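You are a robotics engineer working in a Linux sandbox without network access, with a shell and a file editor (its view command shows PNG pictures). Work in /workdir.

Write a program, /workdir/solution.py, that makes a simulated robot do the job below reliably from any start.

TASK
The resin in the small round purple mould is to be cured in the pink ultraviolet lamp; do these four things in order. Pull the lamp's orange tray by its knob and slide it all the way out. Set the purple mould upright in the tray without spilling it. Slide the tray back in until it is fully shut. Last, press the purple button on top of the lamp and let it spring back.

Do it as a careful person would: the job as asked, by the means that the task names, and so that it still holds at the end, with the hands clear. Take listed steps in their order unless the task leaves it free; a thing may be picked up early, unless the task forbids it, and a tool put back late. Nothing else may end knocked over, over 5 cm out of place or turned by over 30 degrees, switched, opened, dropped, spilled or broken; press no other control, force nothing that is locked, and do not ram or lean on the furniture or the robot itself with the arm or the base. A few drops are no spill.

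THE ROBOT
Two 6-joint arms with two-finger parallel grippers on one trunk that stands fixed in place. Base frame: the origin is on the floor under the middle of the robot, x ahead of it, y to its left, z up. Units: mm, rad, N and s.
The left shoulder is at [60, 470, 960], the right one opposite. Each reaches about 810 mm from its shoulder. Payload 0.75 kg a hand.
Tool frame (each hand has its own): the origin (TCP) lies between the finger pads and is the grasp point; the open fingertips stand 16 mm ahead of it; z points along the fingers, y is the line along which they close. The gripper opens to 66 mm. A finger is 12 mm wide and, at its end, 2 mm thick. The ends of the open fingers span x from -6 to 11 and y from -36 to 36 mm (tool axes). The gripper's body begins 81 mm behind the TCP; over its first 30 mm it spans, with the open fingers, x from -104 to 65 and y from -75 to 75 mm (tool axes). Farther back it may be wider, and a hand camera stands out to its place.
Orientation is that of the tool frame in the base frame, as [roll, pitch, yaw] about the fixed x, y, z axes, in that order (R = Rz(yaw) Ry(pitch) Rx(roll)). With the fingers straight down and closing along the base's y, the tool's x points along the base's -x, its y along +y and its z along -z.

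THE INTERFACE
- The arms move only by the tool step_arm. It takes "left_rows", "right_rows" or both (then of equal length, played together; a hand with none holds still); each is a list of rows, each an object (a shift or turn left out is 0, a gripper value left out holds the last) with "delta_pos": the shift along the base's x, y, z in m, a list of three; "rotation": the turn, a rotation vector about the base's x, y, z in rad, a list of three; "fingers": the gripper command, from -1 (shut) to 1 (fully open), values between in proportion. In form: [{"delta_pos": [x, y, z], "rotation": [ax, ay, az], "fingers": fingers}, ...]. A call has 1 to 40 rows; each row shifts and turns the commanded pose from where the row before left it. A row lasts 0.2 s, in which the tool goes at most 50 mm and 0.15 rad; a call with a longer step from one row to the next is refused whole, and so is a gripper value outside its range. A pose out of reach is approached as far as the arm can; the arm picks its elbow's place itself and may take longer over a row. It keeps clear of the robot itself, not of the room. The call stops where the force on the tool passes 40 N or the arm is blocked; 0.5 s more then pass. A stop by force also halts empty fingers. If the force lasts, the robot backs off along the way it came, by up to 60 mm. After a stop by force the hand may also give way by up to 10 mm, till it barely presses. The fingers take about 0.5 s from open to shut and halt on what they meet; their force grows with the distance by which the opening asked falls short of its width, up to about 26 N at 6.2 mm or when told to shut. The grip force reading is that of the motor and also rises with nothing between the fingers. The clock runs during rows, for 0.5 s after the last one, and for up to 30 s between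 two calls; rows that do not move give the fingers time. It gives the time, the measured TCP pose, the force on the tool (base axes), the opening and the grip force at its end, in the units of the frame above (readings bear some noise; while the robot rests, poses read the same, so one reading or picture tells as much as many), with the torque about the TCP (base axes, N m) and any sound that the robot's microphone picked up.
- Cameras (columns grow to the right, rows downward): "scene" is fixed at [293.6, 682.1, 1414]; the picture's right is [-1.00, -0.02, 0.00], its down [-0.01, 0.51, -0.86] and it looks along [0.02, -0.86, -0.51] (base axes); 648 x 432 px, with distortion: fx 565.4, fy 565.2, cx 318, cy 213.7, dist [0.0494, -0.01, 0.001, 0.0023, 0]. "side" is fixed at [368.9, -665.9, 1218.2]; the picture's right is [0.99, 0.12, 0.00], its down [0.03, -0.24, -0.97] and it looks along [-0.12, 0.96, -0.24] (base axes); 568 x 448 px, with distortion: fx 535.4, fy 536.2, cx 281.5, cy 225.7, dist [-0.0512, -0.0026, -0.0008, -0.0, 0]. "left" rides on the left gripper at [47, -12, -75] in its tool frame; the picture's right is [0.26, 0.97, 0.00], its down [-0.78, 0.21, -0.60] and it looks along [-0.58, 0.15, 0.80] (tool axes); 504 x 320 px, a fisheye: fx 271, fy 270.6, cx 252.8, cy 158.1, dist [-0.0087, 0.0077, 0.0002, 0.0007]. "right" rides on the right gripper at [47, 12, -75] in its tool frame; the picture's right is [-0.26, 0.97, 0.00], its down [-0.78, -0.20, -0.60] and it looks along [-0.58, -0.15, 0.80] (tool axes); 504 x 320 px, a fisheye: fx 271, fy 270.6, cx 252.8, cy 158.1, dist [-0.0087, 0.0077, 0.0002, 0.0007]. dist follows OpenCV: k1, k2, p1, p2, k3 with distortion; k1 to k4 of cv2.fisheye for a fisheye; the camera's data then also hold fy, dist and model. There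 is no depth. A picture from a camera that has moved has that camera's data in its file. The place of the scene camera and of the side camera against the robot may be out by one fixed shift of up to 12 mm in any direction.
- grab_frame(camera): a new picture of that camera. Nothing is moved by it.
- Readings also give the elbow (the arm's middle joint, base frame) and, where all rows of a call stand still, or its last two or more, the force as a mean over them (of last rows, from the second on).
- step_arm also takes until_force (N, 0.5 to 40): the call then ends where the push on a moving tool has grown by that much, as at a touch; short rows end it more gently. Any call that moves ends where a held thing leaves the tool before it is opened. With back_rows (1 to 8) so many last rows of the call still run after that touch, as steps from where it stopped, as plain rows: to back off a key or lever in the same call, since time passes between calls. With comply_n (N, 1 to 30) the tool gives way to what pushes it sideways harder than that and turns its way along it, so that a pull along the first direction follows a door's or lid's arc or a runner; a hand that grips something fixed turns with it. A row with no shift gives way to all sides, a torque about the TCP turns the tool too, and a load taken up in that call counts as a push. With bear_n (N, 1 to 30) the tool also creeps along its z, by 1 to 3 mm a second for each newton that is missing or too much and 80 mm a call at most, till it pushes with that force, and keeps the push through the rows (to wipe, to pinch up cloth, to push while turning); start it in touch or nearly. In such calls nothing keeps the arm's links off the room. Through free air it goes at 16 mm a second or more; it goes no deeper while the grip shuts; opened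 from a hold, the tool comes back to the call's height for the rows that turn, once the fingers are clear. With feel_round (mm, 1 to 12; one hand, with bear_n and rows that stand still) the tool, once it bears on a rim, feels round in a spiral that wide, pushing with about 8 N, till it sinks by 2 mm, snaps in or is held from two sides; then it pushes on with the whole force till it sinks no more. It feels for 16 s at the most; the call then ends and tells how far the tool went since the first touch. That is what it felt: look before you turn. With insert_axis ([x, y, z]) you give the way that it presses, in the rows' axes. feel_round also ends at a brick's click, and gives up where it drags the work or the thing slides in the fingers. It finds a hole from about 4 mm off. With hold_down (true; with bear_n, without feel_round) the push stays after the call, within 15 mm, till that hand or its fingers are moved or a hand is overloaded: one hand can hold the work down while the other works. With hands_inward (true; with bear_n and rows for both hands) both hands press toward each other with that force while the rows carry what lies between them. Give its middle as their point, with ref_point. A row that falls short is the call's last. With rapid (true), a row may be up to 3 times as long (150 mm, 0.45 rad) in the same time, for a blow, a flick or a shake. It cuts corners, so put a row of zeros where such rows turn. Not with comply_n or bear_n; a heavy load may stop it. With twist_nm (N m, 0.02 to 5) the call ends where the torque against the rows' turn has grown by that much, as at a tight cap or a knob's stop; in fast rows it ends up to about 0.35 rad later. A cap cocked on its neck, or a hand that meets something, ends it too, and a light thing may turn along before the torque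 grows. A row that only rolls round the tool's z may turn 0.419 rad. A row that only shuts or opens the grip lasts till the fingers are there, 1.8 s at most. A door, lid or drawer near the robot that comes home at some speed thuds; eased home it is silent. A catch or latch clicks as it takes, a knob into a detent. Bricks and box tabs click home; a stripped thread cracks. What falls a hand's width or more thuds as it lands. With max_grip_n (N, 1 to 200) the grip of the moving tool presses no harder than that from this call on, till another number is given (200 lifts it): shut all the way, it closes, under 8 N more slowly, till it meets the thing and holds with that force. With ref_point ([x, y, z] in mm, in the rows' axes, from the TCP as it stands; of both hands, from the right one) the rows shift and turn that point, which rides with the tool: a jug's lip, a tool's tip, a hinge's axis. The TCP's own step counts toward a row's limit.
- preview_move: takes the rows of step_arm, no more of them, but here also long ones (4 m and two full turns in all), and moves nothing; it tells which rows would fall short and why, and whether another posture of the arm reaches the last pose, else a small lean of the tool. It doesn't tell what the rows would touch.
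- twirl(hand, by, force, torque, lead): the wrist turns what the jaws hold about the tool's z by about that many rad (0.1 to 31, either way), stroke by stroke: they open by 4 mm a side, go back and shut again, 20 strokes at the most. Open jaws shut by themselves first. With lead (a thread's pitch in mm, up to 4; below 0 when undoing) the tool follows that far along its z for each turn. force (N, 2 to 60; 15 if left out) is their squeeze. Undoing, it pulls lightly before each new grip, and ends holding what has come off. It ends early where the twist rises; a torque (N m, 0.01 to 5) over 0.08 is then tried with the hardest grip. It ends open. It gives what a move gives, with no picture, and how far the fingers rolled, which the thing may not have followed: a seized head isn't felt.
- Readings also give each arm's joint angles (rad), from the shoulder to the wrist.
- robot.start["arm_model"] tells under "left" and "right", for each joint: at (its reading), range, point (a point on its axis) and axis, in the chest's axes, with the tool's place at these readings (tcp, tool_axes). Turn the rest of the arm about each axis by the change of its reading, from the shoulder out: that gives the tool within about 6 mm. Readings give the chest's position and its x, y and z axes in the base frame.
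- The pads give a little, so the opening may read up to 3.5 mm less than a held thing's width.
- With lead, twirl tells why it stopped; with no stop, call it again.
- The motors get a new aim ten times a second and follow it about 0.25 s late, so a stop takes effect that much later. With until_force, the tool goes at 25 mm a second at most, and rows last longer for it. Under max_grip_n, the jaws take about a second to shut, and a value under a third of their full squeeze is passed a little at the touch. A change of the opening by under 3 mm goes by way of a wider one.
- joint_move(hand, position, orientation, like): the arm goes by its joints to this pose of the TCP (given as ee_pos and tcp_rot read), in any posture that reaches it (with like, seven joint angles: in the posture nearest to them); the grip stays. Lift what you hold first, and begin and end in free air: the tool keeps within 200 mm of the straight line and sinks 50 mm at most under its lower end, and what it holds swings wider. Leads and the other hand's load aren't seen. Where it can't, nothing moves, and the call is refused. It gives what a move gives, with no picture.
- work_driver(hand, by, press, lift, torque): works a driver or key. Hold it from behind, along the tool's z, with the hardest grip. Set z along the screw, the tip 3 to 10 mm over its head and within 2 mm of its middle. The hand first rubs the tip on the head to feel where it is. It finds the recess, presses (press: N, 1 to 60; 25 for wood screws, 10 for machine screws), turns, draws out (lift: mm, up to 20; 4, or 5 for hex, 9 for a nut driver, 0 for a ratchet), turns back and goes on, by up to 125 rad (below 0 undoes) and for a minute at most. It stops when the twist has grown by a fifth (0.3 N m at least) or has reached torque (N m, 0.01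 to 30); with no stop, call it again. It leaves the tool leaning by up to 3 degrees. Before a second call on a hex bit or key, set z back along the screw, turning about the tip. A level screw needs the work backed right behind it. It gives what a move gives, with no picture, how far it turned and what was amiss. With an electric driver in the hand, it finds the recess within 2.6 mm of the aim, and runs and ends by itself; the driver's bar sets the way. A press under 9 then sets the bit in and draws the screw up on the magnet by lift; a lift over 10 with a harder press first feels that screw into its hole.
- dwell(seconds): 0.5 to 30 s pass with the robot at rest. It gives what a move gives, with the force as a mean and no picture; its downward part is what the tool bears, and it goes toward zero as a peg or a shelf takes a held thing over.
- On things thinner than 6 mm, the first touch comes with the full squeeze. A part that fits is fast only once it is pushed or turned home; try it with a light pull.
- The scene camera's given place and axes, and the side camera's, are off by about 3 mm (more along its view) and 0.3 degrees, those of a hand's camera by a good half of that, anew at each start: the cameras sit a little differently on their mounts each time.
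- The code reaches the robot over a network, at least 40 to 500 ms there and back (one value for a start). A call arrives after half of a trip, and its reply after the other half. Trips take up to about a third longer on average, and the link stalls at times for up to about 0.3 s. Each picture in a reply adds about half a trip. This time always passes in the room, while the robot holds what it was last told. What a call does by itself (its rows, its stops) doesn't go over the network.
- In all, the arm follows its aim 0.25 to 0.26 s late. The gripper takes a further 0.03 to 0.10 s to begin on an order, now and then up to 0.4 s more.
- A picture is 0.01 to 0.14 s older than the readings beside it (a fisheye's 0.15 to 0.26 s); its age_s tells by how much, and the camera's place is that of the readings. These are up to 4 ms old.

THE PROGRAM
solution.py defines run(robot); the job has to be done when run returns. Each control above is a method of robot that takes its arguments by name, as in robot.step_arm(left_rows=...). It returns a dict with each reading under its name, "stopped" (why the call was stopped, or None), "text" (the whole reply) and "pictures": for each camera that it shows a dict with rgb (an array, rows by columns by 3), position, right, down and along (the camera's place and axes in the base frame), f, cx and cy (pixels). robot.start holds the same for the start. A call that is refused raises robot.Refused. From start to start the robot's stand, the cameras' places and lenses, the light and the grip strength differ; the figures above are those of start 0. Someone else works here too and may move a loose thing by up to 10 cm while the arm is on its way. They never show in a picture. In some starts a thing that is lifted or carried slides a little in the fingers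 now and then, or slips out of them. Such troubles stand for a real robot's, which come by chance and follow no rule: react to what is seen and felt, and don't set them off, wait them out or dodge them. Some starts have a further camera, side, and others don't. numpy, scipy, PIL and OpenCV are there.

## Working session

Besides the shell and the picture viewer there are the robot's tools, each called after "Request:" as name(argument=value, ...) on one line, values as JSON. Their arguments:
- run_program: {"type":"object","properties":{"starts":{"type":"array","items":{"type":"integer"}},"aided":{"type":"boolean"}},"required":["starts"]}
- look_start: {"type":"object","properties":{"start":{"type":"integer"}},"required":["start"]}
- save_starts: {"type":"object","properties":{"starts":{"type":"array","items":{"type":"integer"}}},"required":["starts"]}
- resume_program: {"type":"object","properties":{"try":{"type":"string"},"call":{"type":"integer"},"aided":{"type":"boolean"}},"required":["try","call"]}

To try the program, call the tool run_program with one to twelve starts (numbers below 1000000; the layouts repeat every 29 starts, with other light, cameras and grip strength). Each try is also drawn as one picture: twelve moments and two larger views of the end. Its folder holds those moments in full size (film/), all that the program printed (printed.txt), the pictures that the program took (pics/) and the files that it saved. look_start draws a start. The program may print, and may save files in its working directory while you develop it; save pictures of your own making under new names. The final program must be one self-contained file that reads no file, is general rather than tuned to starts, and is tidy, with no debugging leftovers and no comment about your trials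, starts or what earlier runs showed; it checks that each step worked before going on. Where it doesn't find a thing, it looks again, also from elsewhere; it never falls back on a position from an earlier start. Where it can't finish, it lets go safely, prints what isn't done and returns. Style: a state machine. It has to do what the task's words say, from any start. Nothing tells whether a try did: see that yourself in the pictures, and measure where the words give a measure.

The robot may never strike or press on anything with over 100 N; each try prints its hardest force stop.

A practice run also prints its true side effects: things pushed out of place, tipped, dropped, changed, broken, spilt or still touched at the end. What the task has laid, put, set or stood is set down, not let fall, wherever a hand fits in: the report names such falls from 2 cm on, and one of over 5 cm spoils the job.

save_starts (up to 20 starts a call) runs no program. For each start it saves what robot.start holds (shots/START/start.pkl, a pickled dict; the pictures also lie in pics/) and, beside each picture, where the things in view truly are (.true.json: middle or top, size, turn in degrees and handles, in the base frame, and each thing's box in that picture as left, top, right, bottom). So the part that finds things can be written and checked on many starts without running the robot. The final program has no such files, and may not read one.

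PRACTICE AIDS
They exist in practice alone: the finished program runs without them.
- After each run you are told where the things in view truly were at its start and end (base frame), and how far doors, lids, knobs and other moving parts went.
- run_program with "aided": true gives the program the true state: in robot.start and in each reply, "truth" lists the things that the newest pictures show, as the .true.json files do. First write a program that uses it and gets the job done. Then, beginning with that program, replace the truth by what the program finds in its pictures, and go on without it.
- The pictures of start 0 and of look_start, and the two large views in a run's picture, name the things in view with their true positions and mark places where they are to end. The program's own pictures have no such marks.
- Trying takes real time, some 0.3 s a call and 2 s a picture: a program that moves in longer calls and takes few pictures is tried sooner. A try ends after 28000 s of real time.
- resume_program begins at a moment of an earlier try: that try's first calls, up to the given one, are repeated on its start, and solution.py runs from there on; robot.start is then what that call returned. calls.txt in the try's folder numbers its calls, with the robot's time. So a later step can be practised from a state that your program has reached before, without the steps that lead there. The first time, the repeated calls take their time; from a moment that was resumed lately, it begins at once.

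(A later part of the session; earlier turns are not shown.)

Request:
run_program(starts=[9,17,18,19,20,21,22,23,24,25,29,32])

```text
start 9: the program ran to its end; ended at 185 s after 96 calls; force stops 0; side effects: none; picture: runs/011_start9/film.png
truly, at the start (base frame, mm): ultraviolet lamp drawer middle [481.0, 120.0, 884.0], slid to 30.0 (shut 0.0, open 110.0); charm mould middle [355.0, -80.0, 869.0], turned -90.0 degrees; ultraviolet lamp tray top [490.0, 120.0, 876.0], turned -90.0 degrees; ultraviolet lamp key middle [500.0, 60.0, 958.0], slid to -0.0 (shut 0.0, open 3.0); curing cabinet dial middle [401.0, 370.0, 940.0], turned to 0.0 degrees (shut 0.0, open 90.0); coaster mould middle [355.0, 285.0, 871.0], turned -90.0 degrees; lid middle [360.0, -340.0, 973.0], turned -90.0 degrees; ultraviolet lamp middle [540.0, 120.0, 907.0], turned -90.0 degrees; bottle warmer dial middle [441.0, -262.0, 891.0], turned to 0.0 degrees (shut 0.0, open 90.0); ultraviolet resin bottle middle [360.0, -340.0, 919.0], turned -90.0 degrees; bottle warmer middle [530.0, -200.0, 902.0], turned -90.0 degrees; curing cabinet door middle [403.0, 533.0, 974.0], turned to 0.0 degrees (shut 0.0, open 105.0); curing cabinet middle [540.0, 500.0, 970.0], turned -90.0 degrees
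truly, at the end (base frame, mm): ultraviolet lamp drawer middle [507.0, 121.0, 884.0], slid to 0.0 (shut 0.0, open 110.0); charm mould middle [528.0, 102.0, 887.0], turned -40.0 degrees; ultraviolet lamp key middle [496.0, 61.0, 958.0], slid to -0.0 (shut 0.0, open 3.0); lid middle [360.0, -340.0, 973.0], turned -90.0 degrees; ultraviolet resin bottle middle [360.0, -340.0, 919.0], turned -90.0 degrees; curing cabinet dial middle [401.0, 370.0, 940.0], turned to 0.0 degrees (shut 0.0, open 90.0); coaster mould middle [355.0, 285.0, 871.0], turned -90.0 degrees; curing cabinet door middle [403.0, 533.0, 974.0], turned to 0.0 degrees (shut 0.0, open 105.0); bottle warmer dial middle [441.0, -262.0, 891.0], turned to 0.0 degrees (shut 0.0, open 90.0); curing cabinet middle [540.0, 500.0, 970.0], turned -90.0 degrees; resin pump middle [597.0, -490.0, 1096.0], slid to -0.0 (shut 0.0, open 30.0); bottle warmer middle [530.0, -200.0, 902.0], turned -90.0 degrees; ultraviolet lamp middle [537.0, 121.0, 907.0], turned -91.0 degrees
truly, parts that move: ultraviolet lamp drawer slides from 0 (shut) to 110 (open) mm: 30 at the start, -0 to 110 on the way, 0 at the end; ultraviolet lamp key slides from 0 (shut) to 3 (open) mm: -0 at the start, -0 to 3 on the way, -0 at the end; curing cabinet dial turns from 0 (shut) to 90 (open) degrees: 0 at the start, 0 to 0 on the way, 0 at the end; bottle warmer dial turns from 0 (shut) to 90 (open) degrees: 0 at the start, 0 to 0 on the way, 0 at the end; curing cabinet door turns from 0 (shut) to 105 (open) degrees: 0 at the start, 0 to 0 on the way, 0 at the end; resin pump slides from 0 (shut) to 30 (open) mm: -0 at the start, -0 to -0 on the way, -0 at the end

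start 17: the program ran to its end; ended at 199 s after 102 calls; force stops 0; side effects: none; picture: runs/011_start17/film.png
truly, at the start (base frame, mm): ultraviolet lamp drawer middle [531.0, 70.0, 884.0], slid to 30.0 (shut 0.0, open 110.0); charm mould middle [405.0, -130.0, 869.0], turned -90.0 degrees; ultraviolet lamp tray top [540.0, 70.0, 876.0], turned -90.0 degrees; ultraviolet lamp key middle [550.0, 10.0, 958.0], slid to -0.0 (shut 0.0, open 3.0); coaster mould middle [405.0, 235.0, 871.0], turned -90.0 degrees; curing cabinet dial middle [451.0, 320.0, 940.0], turned to 0.0 degrees (shut 0.0, open 90.0); lid middle [410.0, -390.0, 973.0], turned -90.0 degrees; bottle warmer dial middle [491.0, -312.0, 891.0], turned to 0.0 degrees (shut 0.0, open 90.0); ultraviolet lamp middle [590.0, 70.0, 907.0], turned -90.0 degrees; ultraviolet resin bottle middle [410.0, -390.0, 919.0], turned -90.0 degrees; bottle warmer middle [580.0, -250.0, 902.0], turned -90.0 degrees; curing cabinet door middle [453.0, 483.0, 974.0], turned to 0.0 degrees (shut 0.0, open 105.0)
truly, at the end (base frame, mm): ultraviolet lamp drawer middle [561.0, 68.0, 884.0], slid to 0.0 (shut 0.0, open 110.0); charm mould middle [582.0, 34.0, 887.0], turned -91.0 degrees; ultraviolet lamp key middle [552.0, 7.0, 958.0], slid to -0.0 (shut 0.0, open 3.0); lid middle [410.0, -390.0, 973.0], turned -90.0 degrees; curing cabinet dial middle [451.0, 320.0, 940.0], turned to 0.0 degrees (shut 0.0, open 90.0); ultraviolet resin bottle middle [410.0, -390.0, 919.0], turned -90.0 degrees; curing cabinet door middle [453.0, 483.0, 974.0], turned to 0.0 degrees (shut 0.0, open 105.0); coaster mould middle [405.0, 235.0, 871.0], turned -90.0 degrees; bottle warmer dial middle [491.0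, -312.0, 891.0], turned to 0.0 degrees (shut 0.0, open 90.0); curing cabinet middle [590.0, 450.0, 970.0], turned -90.0 degrees; bottle warmer middle [580.0, -250.0, 902.0], turned -90.0 degrees
truly, parts that move: ultraviolet lamp drawer slides from 0 (shut) to 110 (open) mm: 30 at the start, -0 to 110 on the way, 0 at the end; ultraviolet lamp key slides from 0 (shut) to 3 (open) mm: -0 at the start, -0 to 3 on the way, -0 at the end; curing cabinet dial turns from 0 (shut) to 90 (open) degrees: 0 at the start, 0 to 0 on the way, 0 at the end; bottle warmer dial turns from 0 (shut) to 90 (open) degrees: 0 at the start, 0 to 0 on the way, 0 at the end; curing cabinet door turns from 0 (shut) to 105 (open) degrees: 0 at the start, 0 to 0 on the way, 0 at the end

start 18: the program ran to its end; ended at 235 s after 115 calls; force stops 0; side effects: none; picture: runs/011_start18/film.png
truly, at the start (base frame, mm): ultraviolet lamp drawer middle [531.0, 20.0, 884.0], slid to 30.0 (shut 0.0, open 110.0); charm mould middle [405.0, -180.0, 869.0], turned -90.0 degrees; ultraviolet lamp tray top [540.0, 20.0, 876.0], turned -90.0 degrees; ultraviolet lamp key middle [550.0, -40.0, 958.0], slid to -0.0 (shut 0.0, open 3.0); coaster mould middle [405.0, 185.0, 871.0], turned -90.0 degrees; curing cabinet dial middle [451.0, 270.0, 940.0], turned to 0.0 degrees (shut 0.0, open 90.0); lid middle [410.0, -440.0, 973.0], turned -90.0 degrees; bottle warmer dial middle [491.0, -362.0, 891.0], turned to 0.0 degrees (shut 0.0, open 90.0); ultraviolet resin bottle middle [410.0, -440.0, 919.0], turned -90.0 degrees; bottle warmer middle [580.0, -300.0, 902.0], turned -90.0 degrees; ultraviolet lamp middle [590.0, 20.0, 907.0], turned -90.0 degrees; curing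 cabinet door middle [453.0, 433.0, 974.0], turned to 0.0 degrees (shut 0.0, open 105.0); curing cabinet middle [590.0, 400.0, 970.0], turned -90.0 degrees
truly, at the end (base frame, mm): ultraviolet lamp drawer middle [558.0, 16.0, 884.0], slid to 0.2 (shut 0.0, open 110.0); charm mould middle [580.0, -8.0, 887.0], turned -85.0 degrees; ultraviolet lamp tray top [567.0, 16.0, 876.0], turned -88.0 degrees; ultraviolet lamp key middle [549.0, -44.0, 958.0], slid to -0.0 (shut 0.0, open 3.0); lid middle [410.0, -440.0, 973.0], turned -90.0 degrees; curing cabinet door middle [453.0, 433.0, 974.0], turned to 0.0 degrees (shut 0.0, open 105.0); curing cabinet dial middle [451.0, 270.0, 940.0], turned to 0.0 degrees (shut 0.0, open 90.0); ultraviolet resin bottle middle [410.0, -440.0, 919.0], turned -90.0 degrees; coaster mould middle [405.0, 185.0, 871.0], turned -90.0 degrees; bottle warmer dial middle [491.0, -362.0, 891.0], turned to 0.0 degrees (shut 0.0, open 90.0); curing cabinet middle [590.0, 400.0, 970.0], turned -90.0 degrees; bottle warmer middle [580.0, -300.0, 902.0], turned -90.0 degrees
truly, parts that move: ultraviolet lamp drawer slides from 0 (shut) to 110 (open) mm: 30 at the start, -0 to 110 on the way, 0.2 at the end; ultraviolet lamp key slides from 0 (shut) to 3 (open) mm: -0 at the start, -0 to 3 on the way, -0 at the end; curing cabinet dial turns from 0 (shut) to 90 (open) degrees: 0 at the start, 0 to 0 on the way, 0 at the end; bottle warmer dial turns from 0 (shut) to 90 (open) degrees: 0 at the start, 0 to 0 on the way, 0 at the end; curing cabinet door turns from 0 (shut) to 105 (open) degrees: 0 at the start, 0 to 0 on the way, 0 at the end

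start 19: the program ran to its end; ended at 238 s after 105 calls; force stops 0; side effects: none; picture: runs/011_start19/film.png
truly, at the start (base frame, mm): ultraviolet lamp drawer middle [531.0, 70.0, 884.0], slid to 30.0 (shut 0.0, open 110.0); charm mould middle [405.0, -130.0, 869.0], turned -90.0 degrees; ultraviolet lamp tray top [540.0, 70.0, 876.0], turned -90.0 degrees; ultraviolet lamp key middle [550.0, 10.0, 958.0], slid to -0.0 (shut 0.0, open 3.0); curing cabinet dial middle [451.0, 320.0, 940.0], turned to 0.0 degrees (shut 0.0, open 90.0); coaster mould middle [405.0, 235.0, 871.0], turned -90.0 degrees; lid middle [410.0, -390.0, 973.0], turned -90.0 degrees; bottle warmer dial middle [491.0, -312.0, 891.0], turned to 0.0 degrees (shut 0.0, open 90.0); ultraviolet lamp middle [590.0, 70.0, 907.0], turned -90.0 degrees; ultraviolet resin bottle middle [410.0, -390.0, 919.0], turned -90.0 degrees; curing cabinet door middle [453.0, 483.0, 974.0], turned to 0.0 degrees (shut 0.0, open 105.0); bottle warmer middle [580.0, -250.0, 902.0], turned -90.0 degrees; curing cabinet middle [590.0, 450.0, 970.0], turned -90.0 degrees
truly, at the end (base frame, mm): ultraviolet lamp drawer middle [559.0, 68.0, 884.0], slid to 0.0 (shut 0.0, open 110.0); charm mould middle [579.0, 35.0, 887.0], turned -85.0 degrees; ultraviolet lamp key middle [550.0, 8.0, 958.0], slid to -0.0 (shut 0.0, open 3.0); lid middle [410.0, -390.0, 973.0], turned -90.0 degrees; curing cabinet dial middle [451.0, 320.0, 940.0], turned to 0.0 degrees (shut 0.0, open 90.0); ultraviolet resin bottle middle [410.0, -390.0, 919.0], turned -90.0 degrees; curing cabinet door middle [453.0, 483.0, 974.0], turned to 0.0 degrees (shut 0.0, open 105.0); coaster mould middle [405.0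, 235.0, 871.0], turned -90.0 degrees; bottle warmer dial middle [491.0, -312.0, 891.0], turned to 0.0 degrees (shut 0.0, open 90.0); curing cabinet middle [590.0, 450.0, 970.0], turned -90.0 degrees; bottle warmer middle [580.0, -250.0, 902.0], turned -90.0 degrees
truly, parts that move: ultraviolet lamp drawer slides from 0 (shut) to 110 (open) mm: 30 at the start, -0 to 110 on the way, 0 at the end; ultraviolet lamp key slides from 0 (shut) to 3 (open) mm: -0 at the start, -0 to 3 on the way, -0 at the end; curing cabinet dial turns from 0 (shut) to 90 (open) degrees: 0 at the start, 0 to 0 on the way, 0 at the end; bottle warmer dial turns from 0 (shut) to 90 (open) degrees: 0 at the start, 0 to 0 on the way, 0 at the end; curing cabinet door turns from 0 (shut) to 105 (open) degrees: 0 at the start, 0 to 0 on the way, 0 at the end

start 20: the program ran to its end; ended at 346 s after 166 calls; force stops 0; side effects: none; picture: runs/011_start20/film.png
truly, at the start (base frame, mm): ultraviolet lamp drawer middle [531.0, 20.0, 884.0], slid to 30.0 (shut 0.0, open 110.0); charm mould middle [405.0, -180.0, 869.0], turned -90.0 degrees; ultraviolet lamp tray top [540.0, 20.0, 876.0], turned -90.0 degrees; ultraviolet lamp key middle [550.0, -40.0, 958.0], slid to -0.0 (shut 0.0, open 3.0); coaster mould middle [405.0, 185.0, 871.0], turned -90.0 degrees; curing cabinet dial middle [451.0, 270.0, 940.0], turned to 0.0 degrees (shut 0.0, open 90.0); ultraviolet lamp middle [590.0, 20.0, 907.0], turned -90.0 degrees; curing cabinet door middle [453.0, 433.0, 974.0], turned to 0.0 degrees (shut 0.0, open 105.0); bottle warmer dial middle [491.0, -362.0, 891.0], turned to 0.0 degrees (shut 0.0, open 90.0); ultraviolet resin bottle middle [410.0, -440.0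, 919.0], turned -90.0 degrees; bottle warmer middle [580.0, -300.0, 902.0], turned -90.0 degrees; curing cabinet middle [590.0, 400.0, 970.0], turned -90.0 degrees
truly, at the end (base frame, mm): ultraviolet lamp drawer middle [560.0, 18.0, 884.0], slid to 0.0 (shut 0.0, open 110.0); charm mould middle [586.0, -3.0, 887.0], turned -83.0 degrees; ultraviolet lamp key middle [552.0, -43.0, 958.0], slid to -0.0 (shut 0.0, open 3.0); lid middle [410.0, -440.0, 973.0], turned -90.0 degrees; curing cabinet door middle [453.0, 433.0, 974.0], turned to 0.0 degrees (shut 0.0, open 105.0); curing cabinet dial middle [451.0, 270.0, 940.0], turned to 0.0 degrees (shut 0.0, open 90.0); ultraviolet resin bottle middle [410.0, -440.0, 919.0], turned -90.0 degrees; coaster mould middle [405.0, 185.0, 871.0], turned -90.0 degrees; bottle warmer dial middle [491.0, -362.0, 891.0], turned to 0.0 degrees (shut 0.0, open 90.0); curing cabinet middle [590.0, 400.0, 970.0], turned -90.0 degrees; bottle warmer middle [580.0, -300.0, 902.0], turned -90.0 degrees
truly, parts that move: ultraviolet lamp drawer slides from 0 (shut) to 110 (open) mm: 30 at the start, -0 to 110 on the way, 0 at the end; ultraviolet lamp key slides from 0 (shut) to 3 (open) mm: -0 at the start, -0 to 3 on the way, -0 at the end; curing cabinet dial turns from 0 (shut) to 90 (open) degrees: 0 at the start, 0 to 0 on the way, 0 at the end; curing cabinet door turns from 0 (shut) to 105 (open) degrees: 0 at the start, 0 to 0 on the way, 0 at the end; bottle warmer dial turns from 0 (shut) to 90 (open) degrees: 0 at the start, 0 to 0 on the way, 0 at the end
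PICK: the right hand does not see the mould
PICK: the right hand does not see the mould

start 21: the program ran to its end; ended at 203 s after 105 calls; force stops 0; side effects: none; picture: runs/011_start21/film.png
truly, at the start (base frame, mm): ultraviolet lamp drawer middle [531.0, 70.0, 884.0], slid to 30.0 (shut 0.0, open 110.0); charm mould middle [405.0, -130.0, 869.0], turned -90.0 degrees; ultraviolet lamp tray top [540.0, 70.0, 876.0], turned -90.0 degrees; ultraviolet lamp key middle [550.0, 10.0, 958.0], slid to -0.0 (shut 0.0, open 3.0); curing cabinet dial middle [451.0, 320.0, 940.0], turned to 0.0 degrees (shut 0.0, open 90.0); coaster mould middle [405.0, 235.0, 871.0], turned -90.0 degrees; lid middle [410.0, -390.0, 973.0], turned -90.0 degrees; ultraviolet lamp middle [590.0, 70.0, 907.0], turned -90.0 degrees; curing cabinet door middle [453.0, 483.0, 974.0], turned to 0.0 degrees (shut 0.0, open 105.0); bottle warmer dial middle [491.0, -312.0, 891.0], turned to 0.0 degrees (shut 0.0, open 90.0); ultraviolet resin bottle middle [410.0, -390.0, 919.0], turned -90.0 degrees; curing cabinet middle [590.0, 450.0, 970.0], turned -90.0 degrees; bottle warmer middle [580.0, -250.0, 902.0], turned -90.0 degrees
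truly, at the end (base frame, mm): ultraviolet lamp drawer middle [562.0, 70.0, 884.0], slid to 0.0 (shut 0.0, open 110.0); charm mould middle [583.0, 40.0, 887.0], turned -84.0 degrees; ultraviolet lamp key middle [551.0, 10.0, 958.0], slid to -0.0 (shut 0.0, open 3.0); lid middle [410.0, -390.0, 973.0], turned -90.0 degrees; ultraviolet resin bottle middle [410.0, -390.0, 919.0], turned -90.0 degrees; curing cabinet dial middle [451.0, 320.0, 940.0], turned to 0.0 degrees (shut 0.0, open 90.0); curing cabinet door middle [453.0, 483.0, 974.0], turned to 0.0 degrees (shut 0.0, open 105.0); coaster mould middle [405.0, 235.0, 871.0], turned -90.0 degrees; bottle warmer dial middle [491.0, -312.0, 891.0], turned to 0.0 degrees (shut 0.0, open 90.0); curing cabinet middle [590.0, 450.0, 970.0], turned -90.0 degrees; bottle warmer middle [580.0, -250.0, 902.0], turned -90.0 degrees
truly, parts that move: ultraviolet lamp drawer slides from 0 (shut) to 110 (open) mm: 30 at the start, -0 to 110 on the way, 0 at the end; ultraviolet lamp key slides from 0 (shut) to 3 (open) mm: -0 at the start, -0 to 3 on the way, -0 at the end; curing cabinet dial turns from 0 (shut) to 90 (open) degrees: 0 at the start, 0 to 0 on the way, 0 at the end; curing cabinet door turns from 0 (shut) to 105 (open) degrees: 0 at the start, 0 to 0 on the way, 0 at the end; bottle warmer dial turns from 0 (shut) to 90 (open) degrees: 0 at the start, 0 to 0 on the way, 0 at the end

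start 22: the program ran to its end; ended at 225 s after 112 calls; force stops 0; side effects: none; picture: runs/011_start22/film.png
truly, at the start (base frame, mm): ultraviolet lamp drawer middle [531.0, 20.0, 884.0], slid to 30.0 (shut 0.0, open 110.0); charm mould middle [405.0, -180.0, 869.0], turned -90.0 degrees; ultraviolet lamp tray top [540.0, 20.0, 876.0], turned -90.0 degrees; ultraviolet lamp key middle [550.0, -40.0, 958.0], slid to -0.0 (shut 0.0, open 3.0); coaster mould middle [405.0, 185.0, 871.0], turned -90.0 degrees; curing cabinet dial middle [451.0, 270.0, 940.0], turned to 0.0 degrees (shut 0.0, open 90.0); lid middle [410.0, -440.0, 973.0], turned -90.0 degrees; ultraviolet lamp middle [590.0, 20.0, 907.0], turned -90.0 degrees; bottle warmer dial middle [491.0, -362.0, 891.0], turned to 0.0 degrees (shut 0.0, open 90.0); ultraviolet resin bottle middle [410.0, -440.0, 919.0], turned -90.0 degrees; bottle warmer middle [580.0, -300.0, 902.0], turned -90.0 degrees; curing cabinet door middle [453.0, 433.0, 974.0], turned to 0.0 degrees (shut 0.0, open 105.0)
truly, at the end (base frame, mm): ultraviolet lamp drawer middle [562.0, 17.0, 884.0], slid to 0.0 (shut 0.0, open 110.0); charm mould middle [589.0, 2.0, 887.0], turned -83.0 degrees; ultraviolet lamp key middle [553.0, -43.0, 958.0], slid to -0.0 (shut 0.0, open 3.0); lid middle [410.0, -440.0, 973.0], turned -90.0 degrees; curing cabinet dial middle [451.0, 270.0, 940.0], turned to 0.0 degrees (shut 0.0, open 90.0); curing cabinet door middle [453.0, 433.0, 974.0], turned to 0.0 degrees (shut 0.0, open 105.0); ultraviolet resin bottle middle [410.0, -440.0, 919.0], turned -90.0 degrees; coaster mould middle [405.0, 185.0, 871.0], turned -90.0 degrees; bottle warmer dial middle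 [491.0, -362.0, 891.0], turned to 0.0 degrees (shut 0.0, open 90.0); curing cabinet middle [590.0, 400.0, 970.0], turned -90.0 degrees; bottle warmer middle [580.0, -300.0, 902.0], turned -90.0 degrees
truly, parts that move: ultraviolet lamp drawer slides from 0 (shut) to 110 (open) mm: 30 at the start, -0 to 110 on the way, 0 at the end; ultraviolet lamp key slides from 0 (shut) to 3 (open) mm: -0 at the start, -0 to 3 on the way, -0 at the end; curing cabinet dial turns from 0 (shut) to 90 (open) degrees: 0 at the start, 0 to 0 on the way, 0 at the end; bottle warmer dial turns from 0 (shut) to 90 (open) degrees: 0 at the start, 0 to 0 on the way, 0 at the end; curing cabinet door turns from 0 (shut) to 105 (open) degrees: 0 at the start, 0 to 0 on the way, 0 at the end

start 23: the program ran to its end; ended at 195 s after 102 calls; force stops 0; side effects: none; picture: runs/011_start23/film.png
truly, at the start (base frame, mm): ultraviolet lamp drawer middle [531.0, 70.0, 884.0], slid to 30.0 (shut 0.0, open 110.0); charm mould middle [405.0, -130.0, 869.0], turned -90.0 degrees; ultraviolet lamp tray top [540.0, 70.0, 876.0], turned -90.0 degrees; ultraviolet lamp key middle [550.0, 10.0, 958.0], slid to -0.0 (shut 0.0, open 3.0); coaster mould middle [405.0, 235.0, 871.0], turned -90.0 degrees; curing cabinet dial middle [451.0, 320.0, 940.0], turned to 0.0 degrees (shut 0.0, open 90.0); lid middle [410.0, -390.0, 973.0], turned -90.0 degrees; ultraviolet resin bottle middle [410.0, -390.0, 919.0], turned -90.0 degrees; bottle warmer dial middle [491.0, -312.0, 891.0], turned to 0.0 degrees (shut 0.0, open 90.0); ultraviolet lamp middle [590.0, 70.0, 907.0], turned -90.0 degrees; bottle warmer middle [580.0, -250.0, 902.0], turned -90.0 degrees; curing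 cabinet door middle [453.0, 483.0, 974.0], turned to 0.0 degrees (shut 0.0, open 105.0)
truly, at the end (base frame, mm): ultraviolet lamp drawer middle [560.0, 67.0, 884.0], slid to 0.0 (shut 0.0, open 110.0); charm mould middle [577.0, 37.0, 887.0], turned -89.0 degrees; ultraviolet lamp key middle [551.0, 7.0, 958.0], slid to -0.0 (shut 0.0, open 3.0); lid middle [410.0, -390.0, 973.0], turned -90.0 degrees; curing cabinet dial middle [451.0, 320.0, 940.0], turned to 0.0 degrees (shut 0.0, open 90.0); ultraviolet resin bottle middle [410.0, -390.0, 919.0], turned -90.0 degrees; curing cabinet door middle [453.0, 483.0, 974.0], turned to 0.0 degrees (shut 0.0, open 105.0); coaster mould middle [405.0, 235.0, 871.0], turned -90.0 degrees; bottle warmer dial middle [491.0, -312.0, 891.0], turned to 0.0 degrees (shut 0.0, open 90.0); curing cabinet middle [590.0, 450.0, 970.0], turned -90.0 degrees; bottle warmer middle [580.0, -250.0, 902.0], turned -90.0 degrees
truly, parts that move: ultraviolet lamp drawer slides from 0 (shut) to 110 (open) mm: 30 at the start, -0 to 110 on the way, 0 at the end; ultraviolet lamp key slides from 0 (shut) to 3 (open) mm: -0 at the start, -0 to 3 on the way, -0 at the end; curing cabinet dial turns from 0 (shut) to 90 (open) degrees: 0 at the start, 0 to 0 on the way, 0 at the end; bottle warmer dial turns from 0 (shut) to 90 (open) degrees: 0 at the start, 0 to 0 on the way, 0 at the end; curing cabinet door turns from 0 (shut) to 105 (open) degrees: 0 at the start, 0 to 0 on the way, 0 at the end

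start 24: the program ran to its end; ended at 219 s after 113 calls; force stops 0; side effects: none; picture: runs/011_start24/film.png
truly, at the start (base frame, mm): ultraviolet lamp drawer middle [531.0, 20.0, 884.0], slid to 30.0 (shut 0.0, open 110.0); charm mould middle [405.0, -180.0, 869.0], turned -90.0 degrees; ultraviolet lamp tray top [540.0, 20.0, 876.0], turned -90.0 degrees; ultraviolet lamp key middle [550.0, -40.0, 958.0], slid to -0.0 (shut 0.0, open 3.0); coaster mould middle [405.0, 185.0, 871.0], turned -90.0 degrees; curing cabinet dial middle [451.0, 270.0, 940.0], turned to 0.0 degrees (shut 0.0, open 90.0); lid middle [410.0, -440.0, 973.0], turned -90.0 degrees; bottle warmer dial middle [491.0, -362.0, 891.0], turned to 0.0 degrees (shut 0.0, open 90.0); ultraviolet resin bottle middle [410.0, -440.0, 919.0], turned -90.0 degrees; ultraviolet lamp middle [590.0, 20.0, 907.0], turned -90.0 degrees; bottle warmer middle [580.0, -300.0, 902.0], turned -90.0 degrees; curing cabinet door middle [453.0, 433.0, 974.0], turned to 0.0 degrees (shut 0.0, open 105.0)
truly, at the end (base frame, mm): ultraviolet lamp drawer middle [561.0, 20.0, 884.0], slid to 0.0 (shut 0.0, open 110.0); charm mould middle [581.0, 4.0, 887.0], turned -79.0 degrees; ultraviolet lamp key middle [550.0, -40.0, 958.0], slid to -0.0 (shut 0.0, open 3.0); lid middle [410.0, -440.0, 973.0], turned -90.0 degrees; curing cabinet door middle [453.0, 433.0, 974.0], turned to 0.0 degrees (shut 0.0, open 105.0); curing cabinet dial middle [451.0, 270.0, 940.0], turned to 0.0 degrees (shut 0.0, open 90.0); ultraviolet resin bottle middle [410.0, -440.0, 919.0], turned -90.0 degrees; coaster mould middle [405.0, 185.0, 871.0], turned -90.0 degrees; bottle warmer dial middle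 [491.0, -362.0, 891.0], turned to 0.0 degrees (shut 0.0, open 90.0); curing cabinet middle [590.0, 400.0, 970.0], turned -90.0 degrees; bottle warmer middle [580.0, -300.0, 902.0], turned -90.0 degrees
truly, parts that move: ultraviolet lamp drawer slides from 0 (shut) to 110 (open) mm: 30 at the start, -0 to 110 on the way, 0 at the end; ultraviolet lamp key slides from 0 (shut) to 3 (open) mm: -0 at the start, -0 to 3 on the way, -0 at the end; curing cabinet dial turns from 0 (shut) to 90 (open) degrees: 0 at the start, 0 to 0 on the way, 0 at the end; bottle warmer dial turns from 0 (shut) to 90 (open) degrees: 0 at the start, 0 to 0 on the way, 0 at the end; curing cabinet door turns from 0 (shut) to 105 (open) degrees: 0 at the start, 0 to 0 on the way, 0 at the end

start 25: the program ran to its end; ended at 202 s after 102 calls; force stops 0; side effects: none; picture: runs/011_start25/film.png
truly, at the start (base frame, mm): ultraviolet lamp drawer middle [531.0, 70.0, 884.0], slid to 30.0 (shut 0.0, open 110.0); charm mould middle [405.0, -130.0, 869.0], turned -90.0 degrees; ultraviolet lamp tray top [540.0, 70.0, 876.0], turned -90.0 degrees; ultraviolet lamp key middle [550.0, 10.0, 958.0], slid to -0.0 (shut 0.0, open 3.0); curing cabinet dial middle [451.0, 320.0, 940.0], turned to 0.0 degrees (shut 0.0, open 90.0); coaster mould middle [405.0, 235.0, 871.0], turned -90.0 degrees; ultraviolet lamp middle [590.0, 70.0, 907.0], turned -90.0 degrees; curing cabinet door middle [453.0, 483.0, 974.0], turned to 0.0 degrees (shut 0.0, open 105.0); bottle warmer dial middle [491.0, -312.0, 891.0], turned to 0.0 degrees (shut 0.0, open 90.0); ultraviolet resin bottle middle [410.0, -390.0, 919.0], turned -90.0 degrees; curing cabinet middle [590.0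, 450.0, 970.0], turned -90.0 degrees; bottle warmer middle [580.0, -250.0, 902.0], turned -90.0 degrees
truly, at the end (base frame, mm): ultraviolet lamp drawer middle [560.0, 68.0, 884.0], slid to 0.0 (shut 0.0, open 110.0); charm mould middle [579.0, 33.0, 887.0], turned -89.0 degrees; ultraviolet lamp tray top [569.0, 69.0, 876.0], turned -89.0 degrees; ultraviolet lamp key middle [550.0, 8.0, 958.0], slid to -0.0 (shut 0.0, open 3.0); lid middle [410.0, -390.0, 973.0], turned -90.0 degrees; ultraviolet resin bottle middle [410.0, -390.0, 919.0], turned -90.0 degrees; curing cabinet dial middle [451.0, 320.0, 940.0], turned to 0.0 degrees (shut 0.0, open 90.0); curing cabinet door middle [453.0, 483.0, 974.0], turned to 0.0 degrees (shut 0.0, open 105.0); coaster mould middle [405.0, 235.0, 871.0], turned -90.0 degrees; bottle warmer dial middle [491.0, -312.0, 891.0], turned to 0.0 degrees (shut 0.0, open 90.0); curing cabinet middle [590.0, 450.0, 970.0], turned -90.0 degrees; bottle warmer middle [580.0, -250.0, 902.0], turned -90.0 degrees
truly, parts that move: ultraviolet lamp drawer slides from 0 (shut) to 110 (open) mm: 30 at the start, -0 to 110 on the way, 0 at the end; ultraviolet lamp key slides from 0 (shut) to 3 (open) mm: -0 at the start, -0 to 3 on the way, -0 at the end; curing cabinet dial turns from 0 (shut) to 90 (open) degrees: 0 at the start, 0 to 0 on the way, 0 at the end; curing cabinet door turns from 0 (shut) to 105 (open) degrees: 0 at the start, 0 to 0 on the way, 0 at the end; bottle warmer dial turns from 0 (shut) to 90 (open) degrees: 0 at the start, 0 to 0 on the way, 0 at the end

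start 29: the program ran to its end; ended at 234 s after 101 calls; force stops 0; side effects: none; picture: runs/011_start29/film.png
truly, at the start (base frame, mm): ultraviolet lamp drawer middle [481.0, 120.0, 884.0], slid to 30.0 (shut 0.0, open 110.0); charm mould middle [355.0, -80.0, 869.0], turned -90.0 degrees; ultraviolet lamp tray top [490.0, 120.0, 876.0], turned -90.0 degrees; ultraviolet lamp key middle [500.0, 60.0, 958.0], slid to -0.0 (shut 0.0, open 3.0); curing cabinet dial middle [401.0, 370.0, 940.0], turned to 0.0 degrees (shut 0.0, open 90.0); coaster mould middle [355.0, 285.0, 871.0], turned -90.0 degrees; lid middle [360.0, -340.0, 973.0], turned -90.0 degrees; ultraviolet lamp middle [540.0, 120.0, 907.0], turned -90.0 degrees; bottle warmer dial middle [441.0, -262.0, 891.0], turned to 0.0 degrees (shut 0.0, open 90.0); ultraviolet resin bottle middle [360.0, -340.0, 919.0], turned -90.0 degrees; bottle warmer middle [530.0, -200.0, 902.0], turned -90.0 degrees; curing cabinet door middle [403.0, 533.0, 974.0], turned to 0.0 degrees (shut 0.0, open 105.0); curing cabinet middle [540.0, 500.0, 970.0], turned -90.0 degrees
truly, at the end (base frame, mm): ultraviolet lamp drawer middle [513.0, 120.0, 884.0], slid to 0.0 (shut 0.0, open 110.0); charm mould middle [537.0, 101.0, 887.0], turned -52.0 degrees; ultraviolet lamp key middle [502.0, 60.0, 958.0], slid to -0.0 (shut 0.0, open 3.0); lid middle [360.0, -340.0, 973.0], turned -90.0 degrees; ultraviolet resin bottle middle [360.0, -340.0, 919.0], turned -90.0 degrees; curing cabinet dial middle [401.0, 370.0, 940.0], turned to 0.0 degrees (shut 0.0, open 90.0); coaster mould middle [355.0, 285.0, 871.0], turned -90.0 degrees; curing cabinet door middle [403.0, 533.0, 974.0], turned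 to 0.0 degrees (shut 0.0, open 105.0); bottle warmer dial middle [441.0, -262.0, 891.0], turned to 0.0 degrees (shut 0.0, open 90.0); curing cabinet middle [540.0, 500.0, 970.0], turned -90.0 degrees; bottle warmer middle [530.0, -200.0, 902.0], turned -90.0 degrees; resin pump middle [597.0, -490.0, 1096.0], slid to -0.0 (shut 0.0, open 30.0); ultraviolet lamp middle [542.0, 120.0, 907.0], turned -90.0 degrees
truly, parts that move: ultraviolet lamp drawer slides from 0 (shut) to 110 (open) mm: 30 at the start, -0 to 110 on the way, 0 at the end; ultraviolet lamp key slides from 0 (shut) to 3 (open) mm: -0 at the start, -0 to 3 on the way, -0 at the end; curing cabinet dial turns from 0 (shut) to 90 (open) degrees: 0 at the start, 0 to 0 on the way, 0 at the end; bottle warmer dial turns from 0 (shut) to 90 (open) degrees: 0 at the start, 0 to 0 on the way, 0 at the end; curing cabinet door turns from 0 (shut) to 105 (open) degrees: 0 at the start, 0 to 0 on the way, 0 at the end; resin pump slides from 0 (shut) to 30 (open) mm: -0 at the start, -0 to -0 on the way, -0 at the end

start 32: the program ran to its end; ended at 192 s after 96 calls; force stops 0; side effects: none; picture: runs/011_start32/film.png
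truly, at the start (base frame, mm): ultraviolet lamp drawer middle [481.0, 120.0, 884.0], slid to 30.0 (shut 0.0, open 110.0); charm mould middle [355.0, -80.0, 869.0], turned -90.0 degrees; ultraviolet lamp tray top [490.0, 120.0, 876.0], turned -90.0 degrees; ultraviolet lamp key middle [500.0, 60.0, 958.0], slid to -0.0 (shut 0.0, open 3.0); curing cabinet dial middle [401.0, 370.0, 940.0], turned to 0.0 degrees (shut 0.0, open 90.0); coaster mould middle [355.0, 285.0, 871.0], turned -90.0 degrees; ultraviolet lamp middle [540.0, 120.0, 907.0], turned -90.0 degrees; lid middle [360.0, -340.0, 973.0], turned -90.0 degrees; bottle warmer dial middle [441.0, -262.0, 891.0], turned to 0.0 degrees (shut 0.0, open 90.0); bottle warmer middle [530.0, -200.0, 902.0], turned -90.0 degrees; ultraviolet resin bottle middle [360.0, -340.0, 919.0], turned -90.0 degrees; curing cabinet door middle [403.0, 533.0, 974.0], turned to 0.0 degrees (shut 0.0, open 105.0); curing cabinet middle [540.0, 500.0, 970.0], turned -90.0 degrees
truly, at the end (base frame, mm): ultraviolet lamp drawer middle [506.0, 120.0, 884.0], slid to 0.0 (shut 0.0, open 110.0); charm mould middle [529.0, 103.0, 887.0], turned -49.0 degrees; ultraviolet lamp key middle [495.0, 60.0, 958.0], slid to -0.0 (shut 0.0, open 3.0); lid middle [360.0, -340.0, 973.0], turned -90.0 degrees; ultraviolet resin bottle middle [360.0, -340.0, 919.0], turned -90.0 degrees; curing cabinet dial middle [401.0, 370.0, 940.0], turned to 0.0 degrees (shut 0.0, open 90.0); coaster mould middle [355.0, 285.0, 871.0], turned -90.0 degrees; curing cabinet door middle [403.0, 533.0, 974.0], turned to 0.0 degrees (shut 0.0, open 105.0); bottle warmer dial middle [441.0, -262.0, 891.0], turned to 0.0 degrees (shut 0.0, open 90.0); curing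 cabinet middle [540.0, 500.0, 970.0], turned -90.0 degrees; bottle warmer middle [530.0, -200.0, 902.0], turned -90.0 degrees; resin pump middle [597.0, -490.0, 1096.0], slid to -0.0 (shut 0.0, open 30.0); ultraviolet lamp middle [536.0, 120.0, 907.0], turned -90.0 degrees
truly, parts that move: ultraviolet lamp drawer slides from 0 (shut) to 110 (open) mm: 30 at the start, -0 to 110 on the way, 0 at the end; ultraviolet lamp key slides from 0 (shut) to 3 (open) mm: -0 at the start, -0 to 3 on the way, -0 at the end; curing cabinet dial turns from 0 (shut) to 90 (open) degrees: 0 at the start, 0 to 0 on the way, 0 at the end; bottle warmer dial turns from 0 (shut) to 90 (open) degrees: 0 at the start, 0 to 0 on the way, 0 at the end; curing cabinet door turns from 0 (shut) to 105 (open) degrees: 0 at the start, 0 to 0 on the way, 0 at the end; resin pump slides from 0 (shut) to 30 (open) mm: -0 at the start, -0 to -0 on the way, -0 at the end
```

```bash
cd /workdir; ls; ls dev runs | head -80; wc -l dev/p*.py; cat build.sh
```

```text
__pycache__
build.sh
dev
geo.py
pics
runs
shots
solution.py
start0
summ.py
dev:
clr.py
col.py
e1.py
e2.py
e3.py
ed.py
fit0.py
fit1.py
kin.py
lag.py
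ov.py
p1_head.py
p2_vision.py
p3_arm.py
p4_plan.py
p5_job.py
plot.py
rec.py
rect.py
rect2.py
rect3.py
show.py
t_close.py
t_mould.py
t_survey.py
v1
vis0.py
xlib.py

runs:
003_start0
004_start0
005_start0
006_start0
006_start41
007_start0
007_start41
008_start1
008_start2
008_start3
008_start4
008_start5
008_start6
009_start10
009_start11
009_start12
009_start13
009_start14
009_start15
009_start16
009_start7
009_start8
009_start9
010_start13
010_start14
010_start15
010_start9
011_start17
011_start18
011_start19
011_start20
011_start21
011_start22
011_start23
011_start24
011_start25
011_start29
011_start32
011_start9
  112 dev/p1_head.py
  264 dev/p2_vision.py
  156 dev/p3_arm.py
  147 dev/p4_plan.py
  326 dev/p5_job.py
   14 dev/plot.py
 1019 total
#!/bin/sh
cd /workdir/dev
cat p1_head.py p2_vision.py p3_arm.py p4_plan.py p5_job.py > ../solution.py
[ "$1" = final ] || cat rec.py >> ../solution.py
python -m py_compile ../solution.py
```

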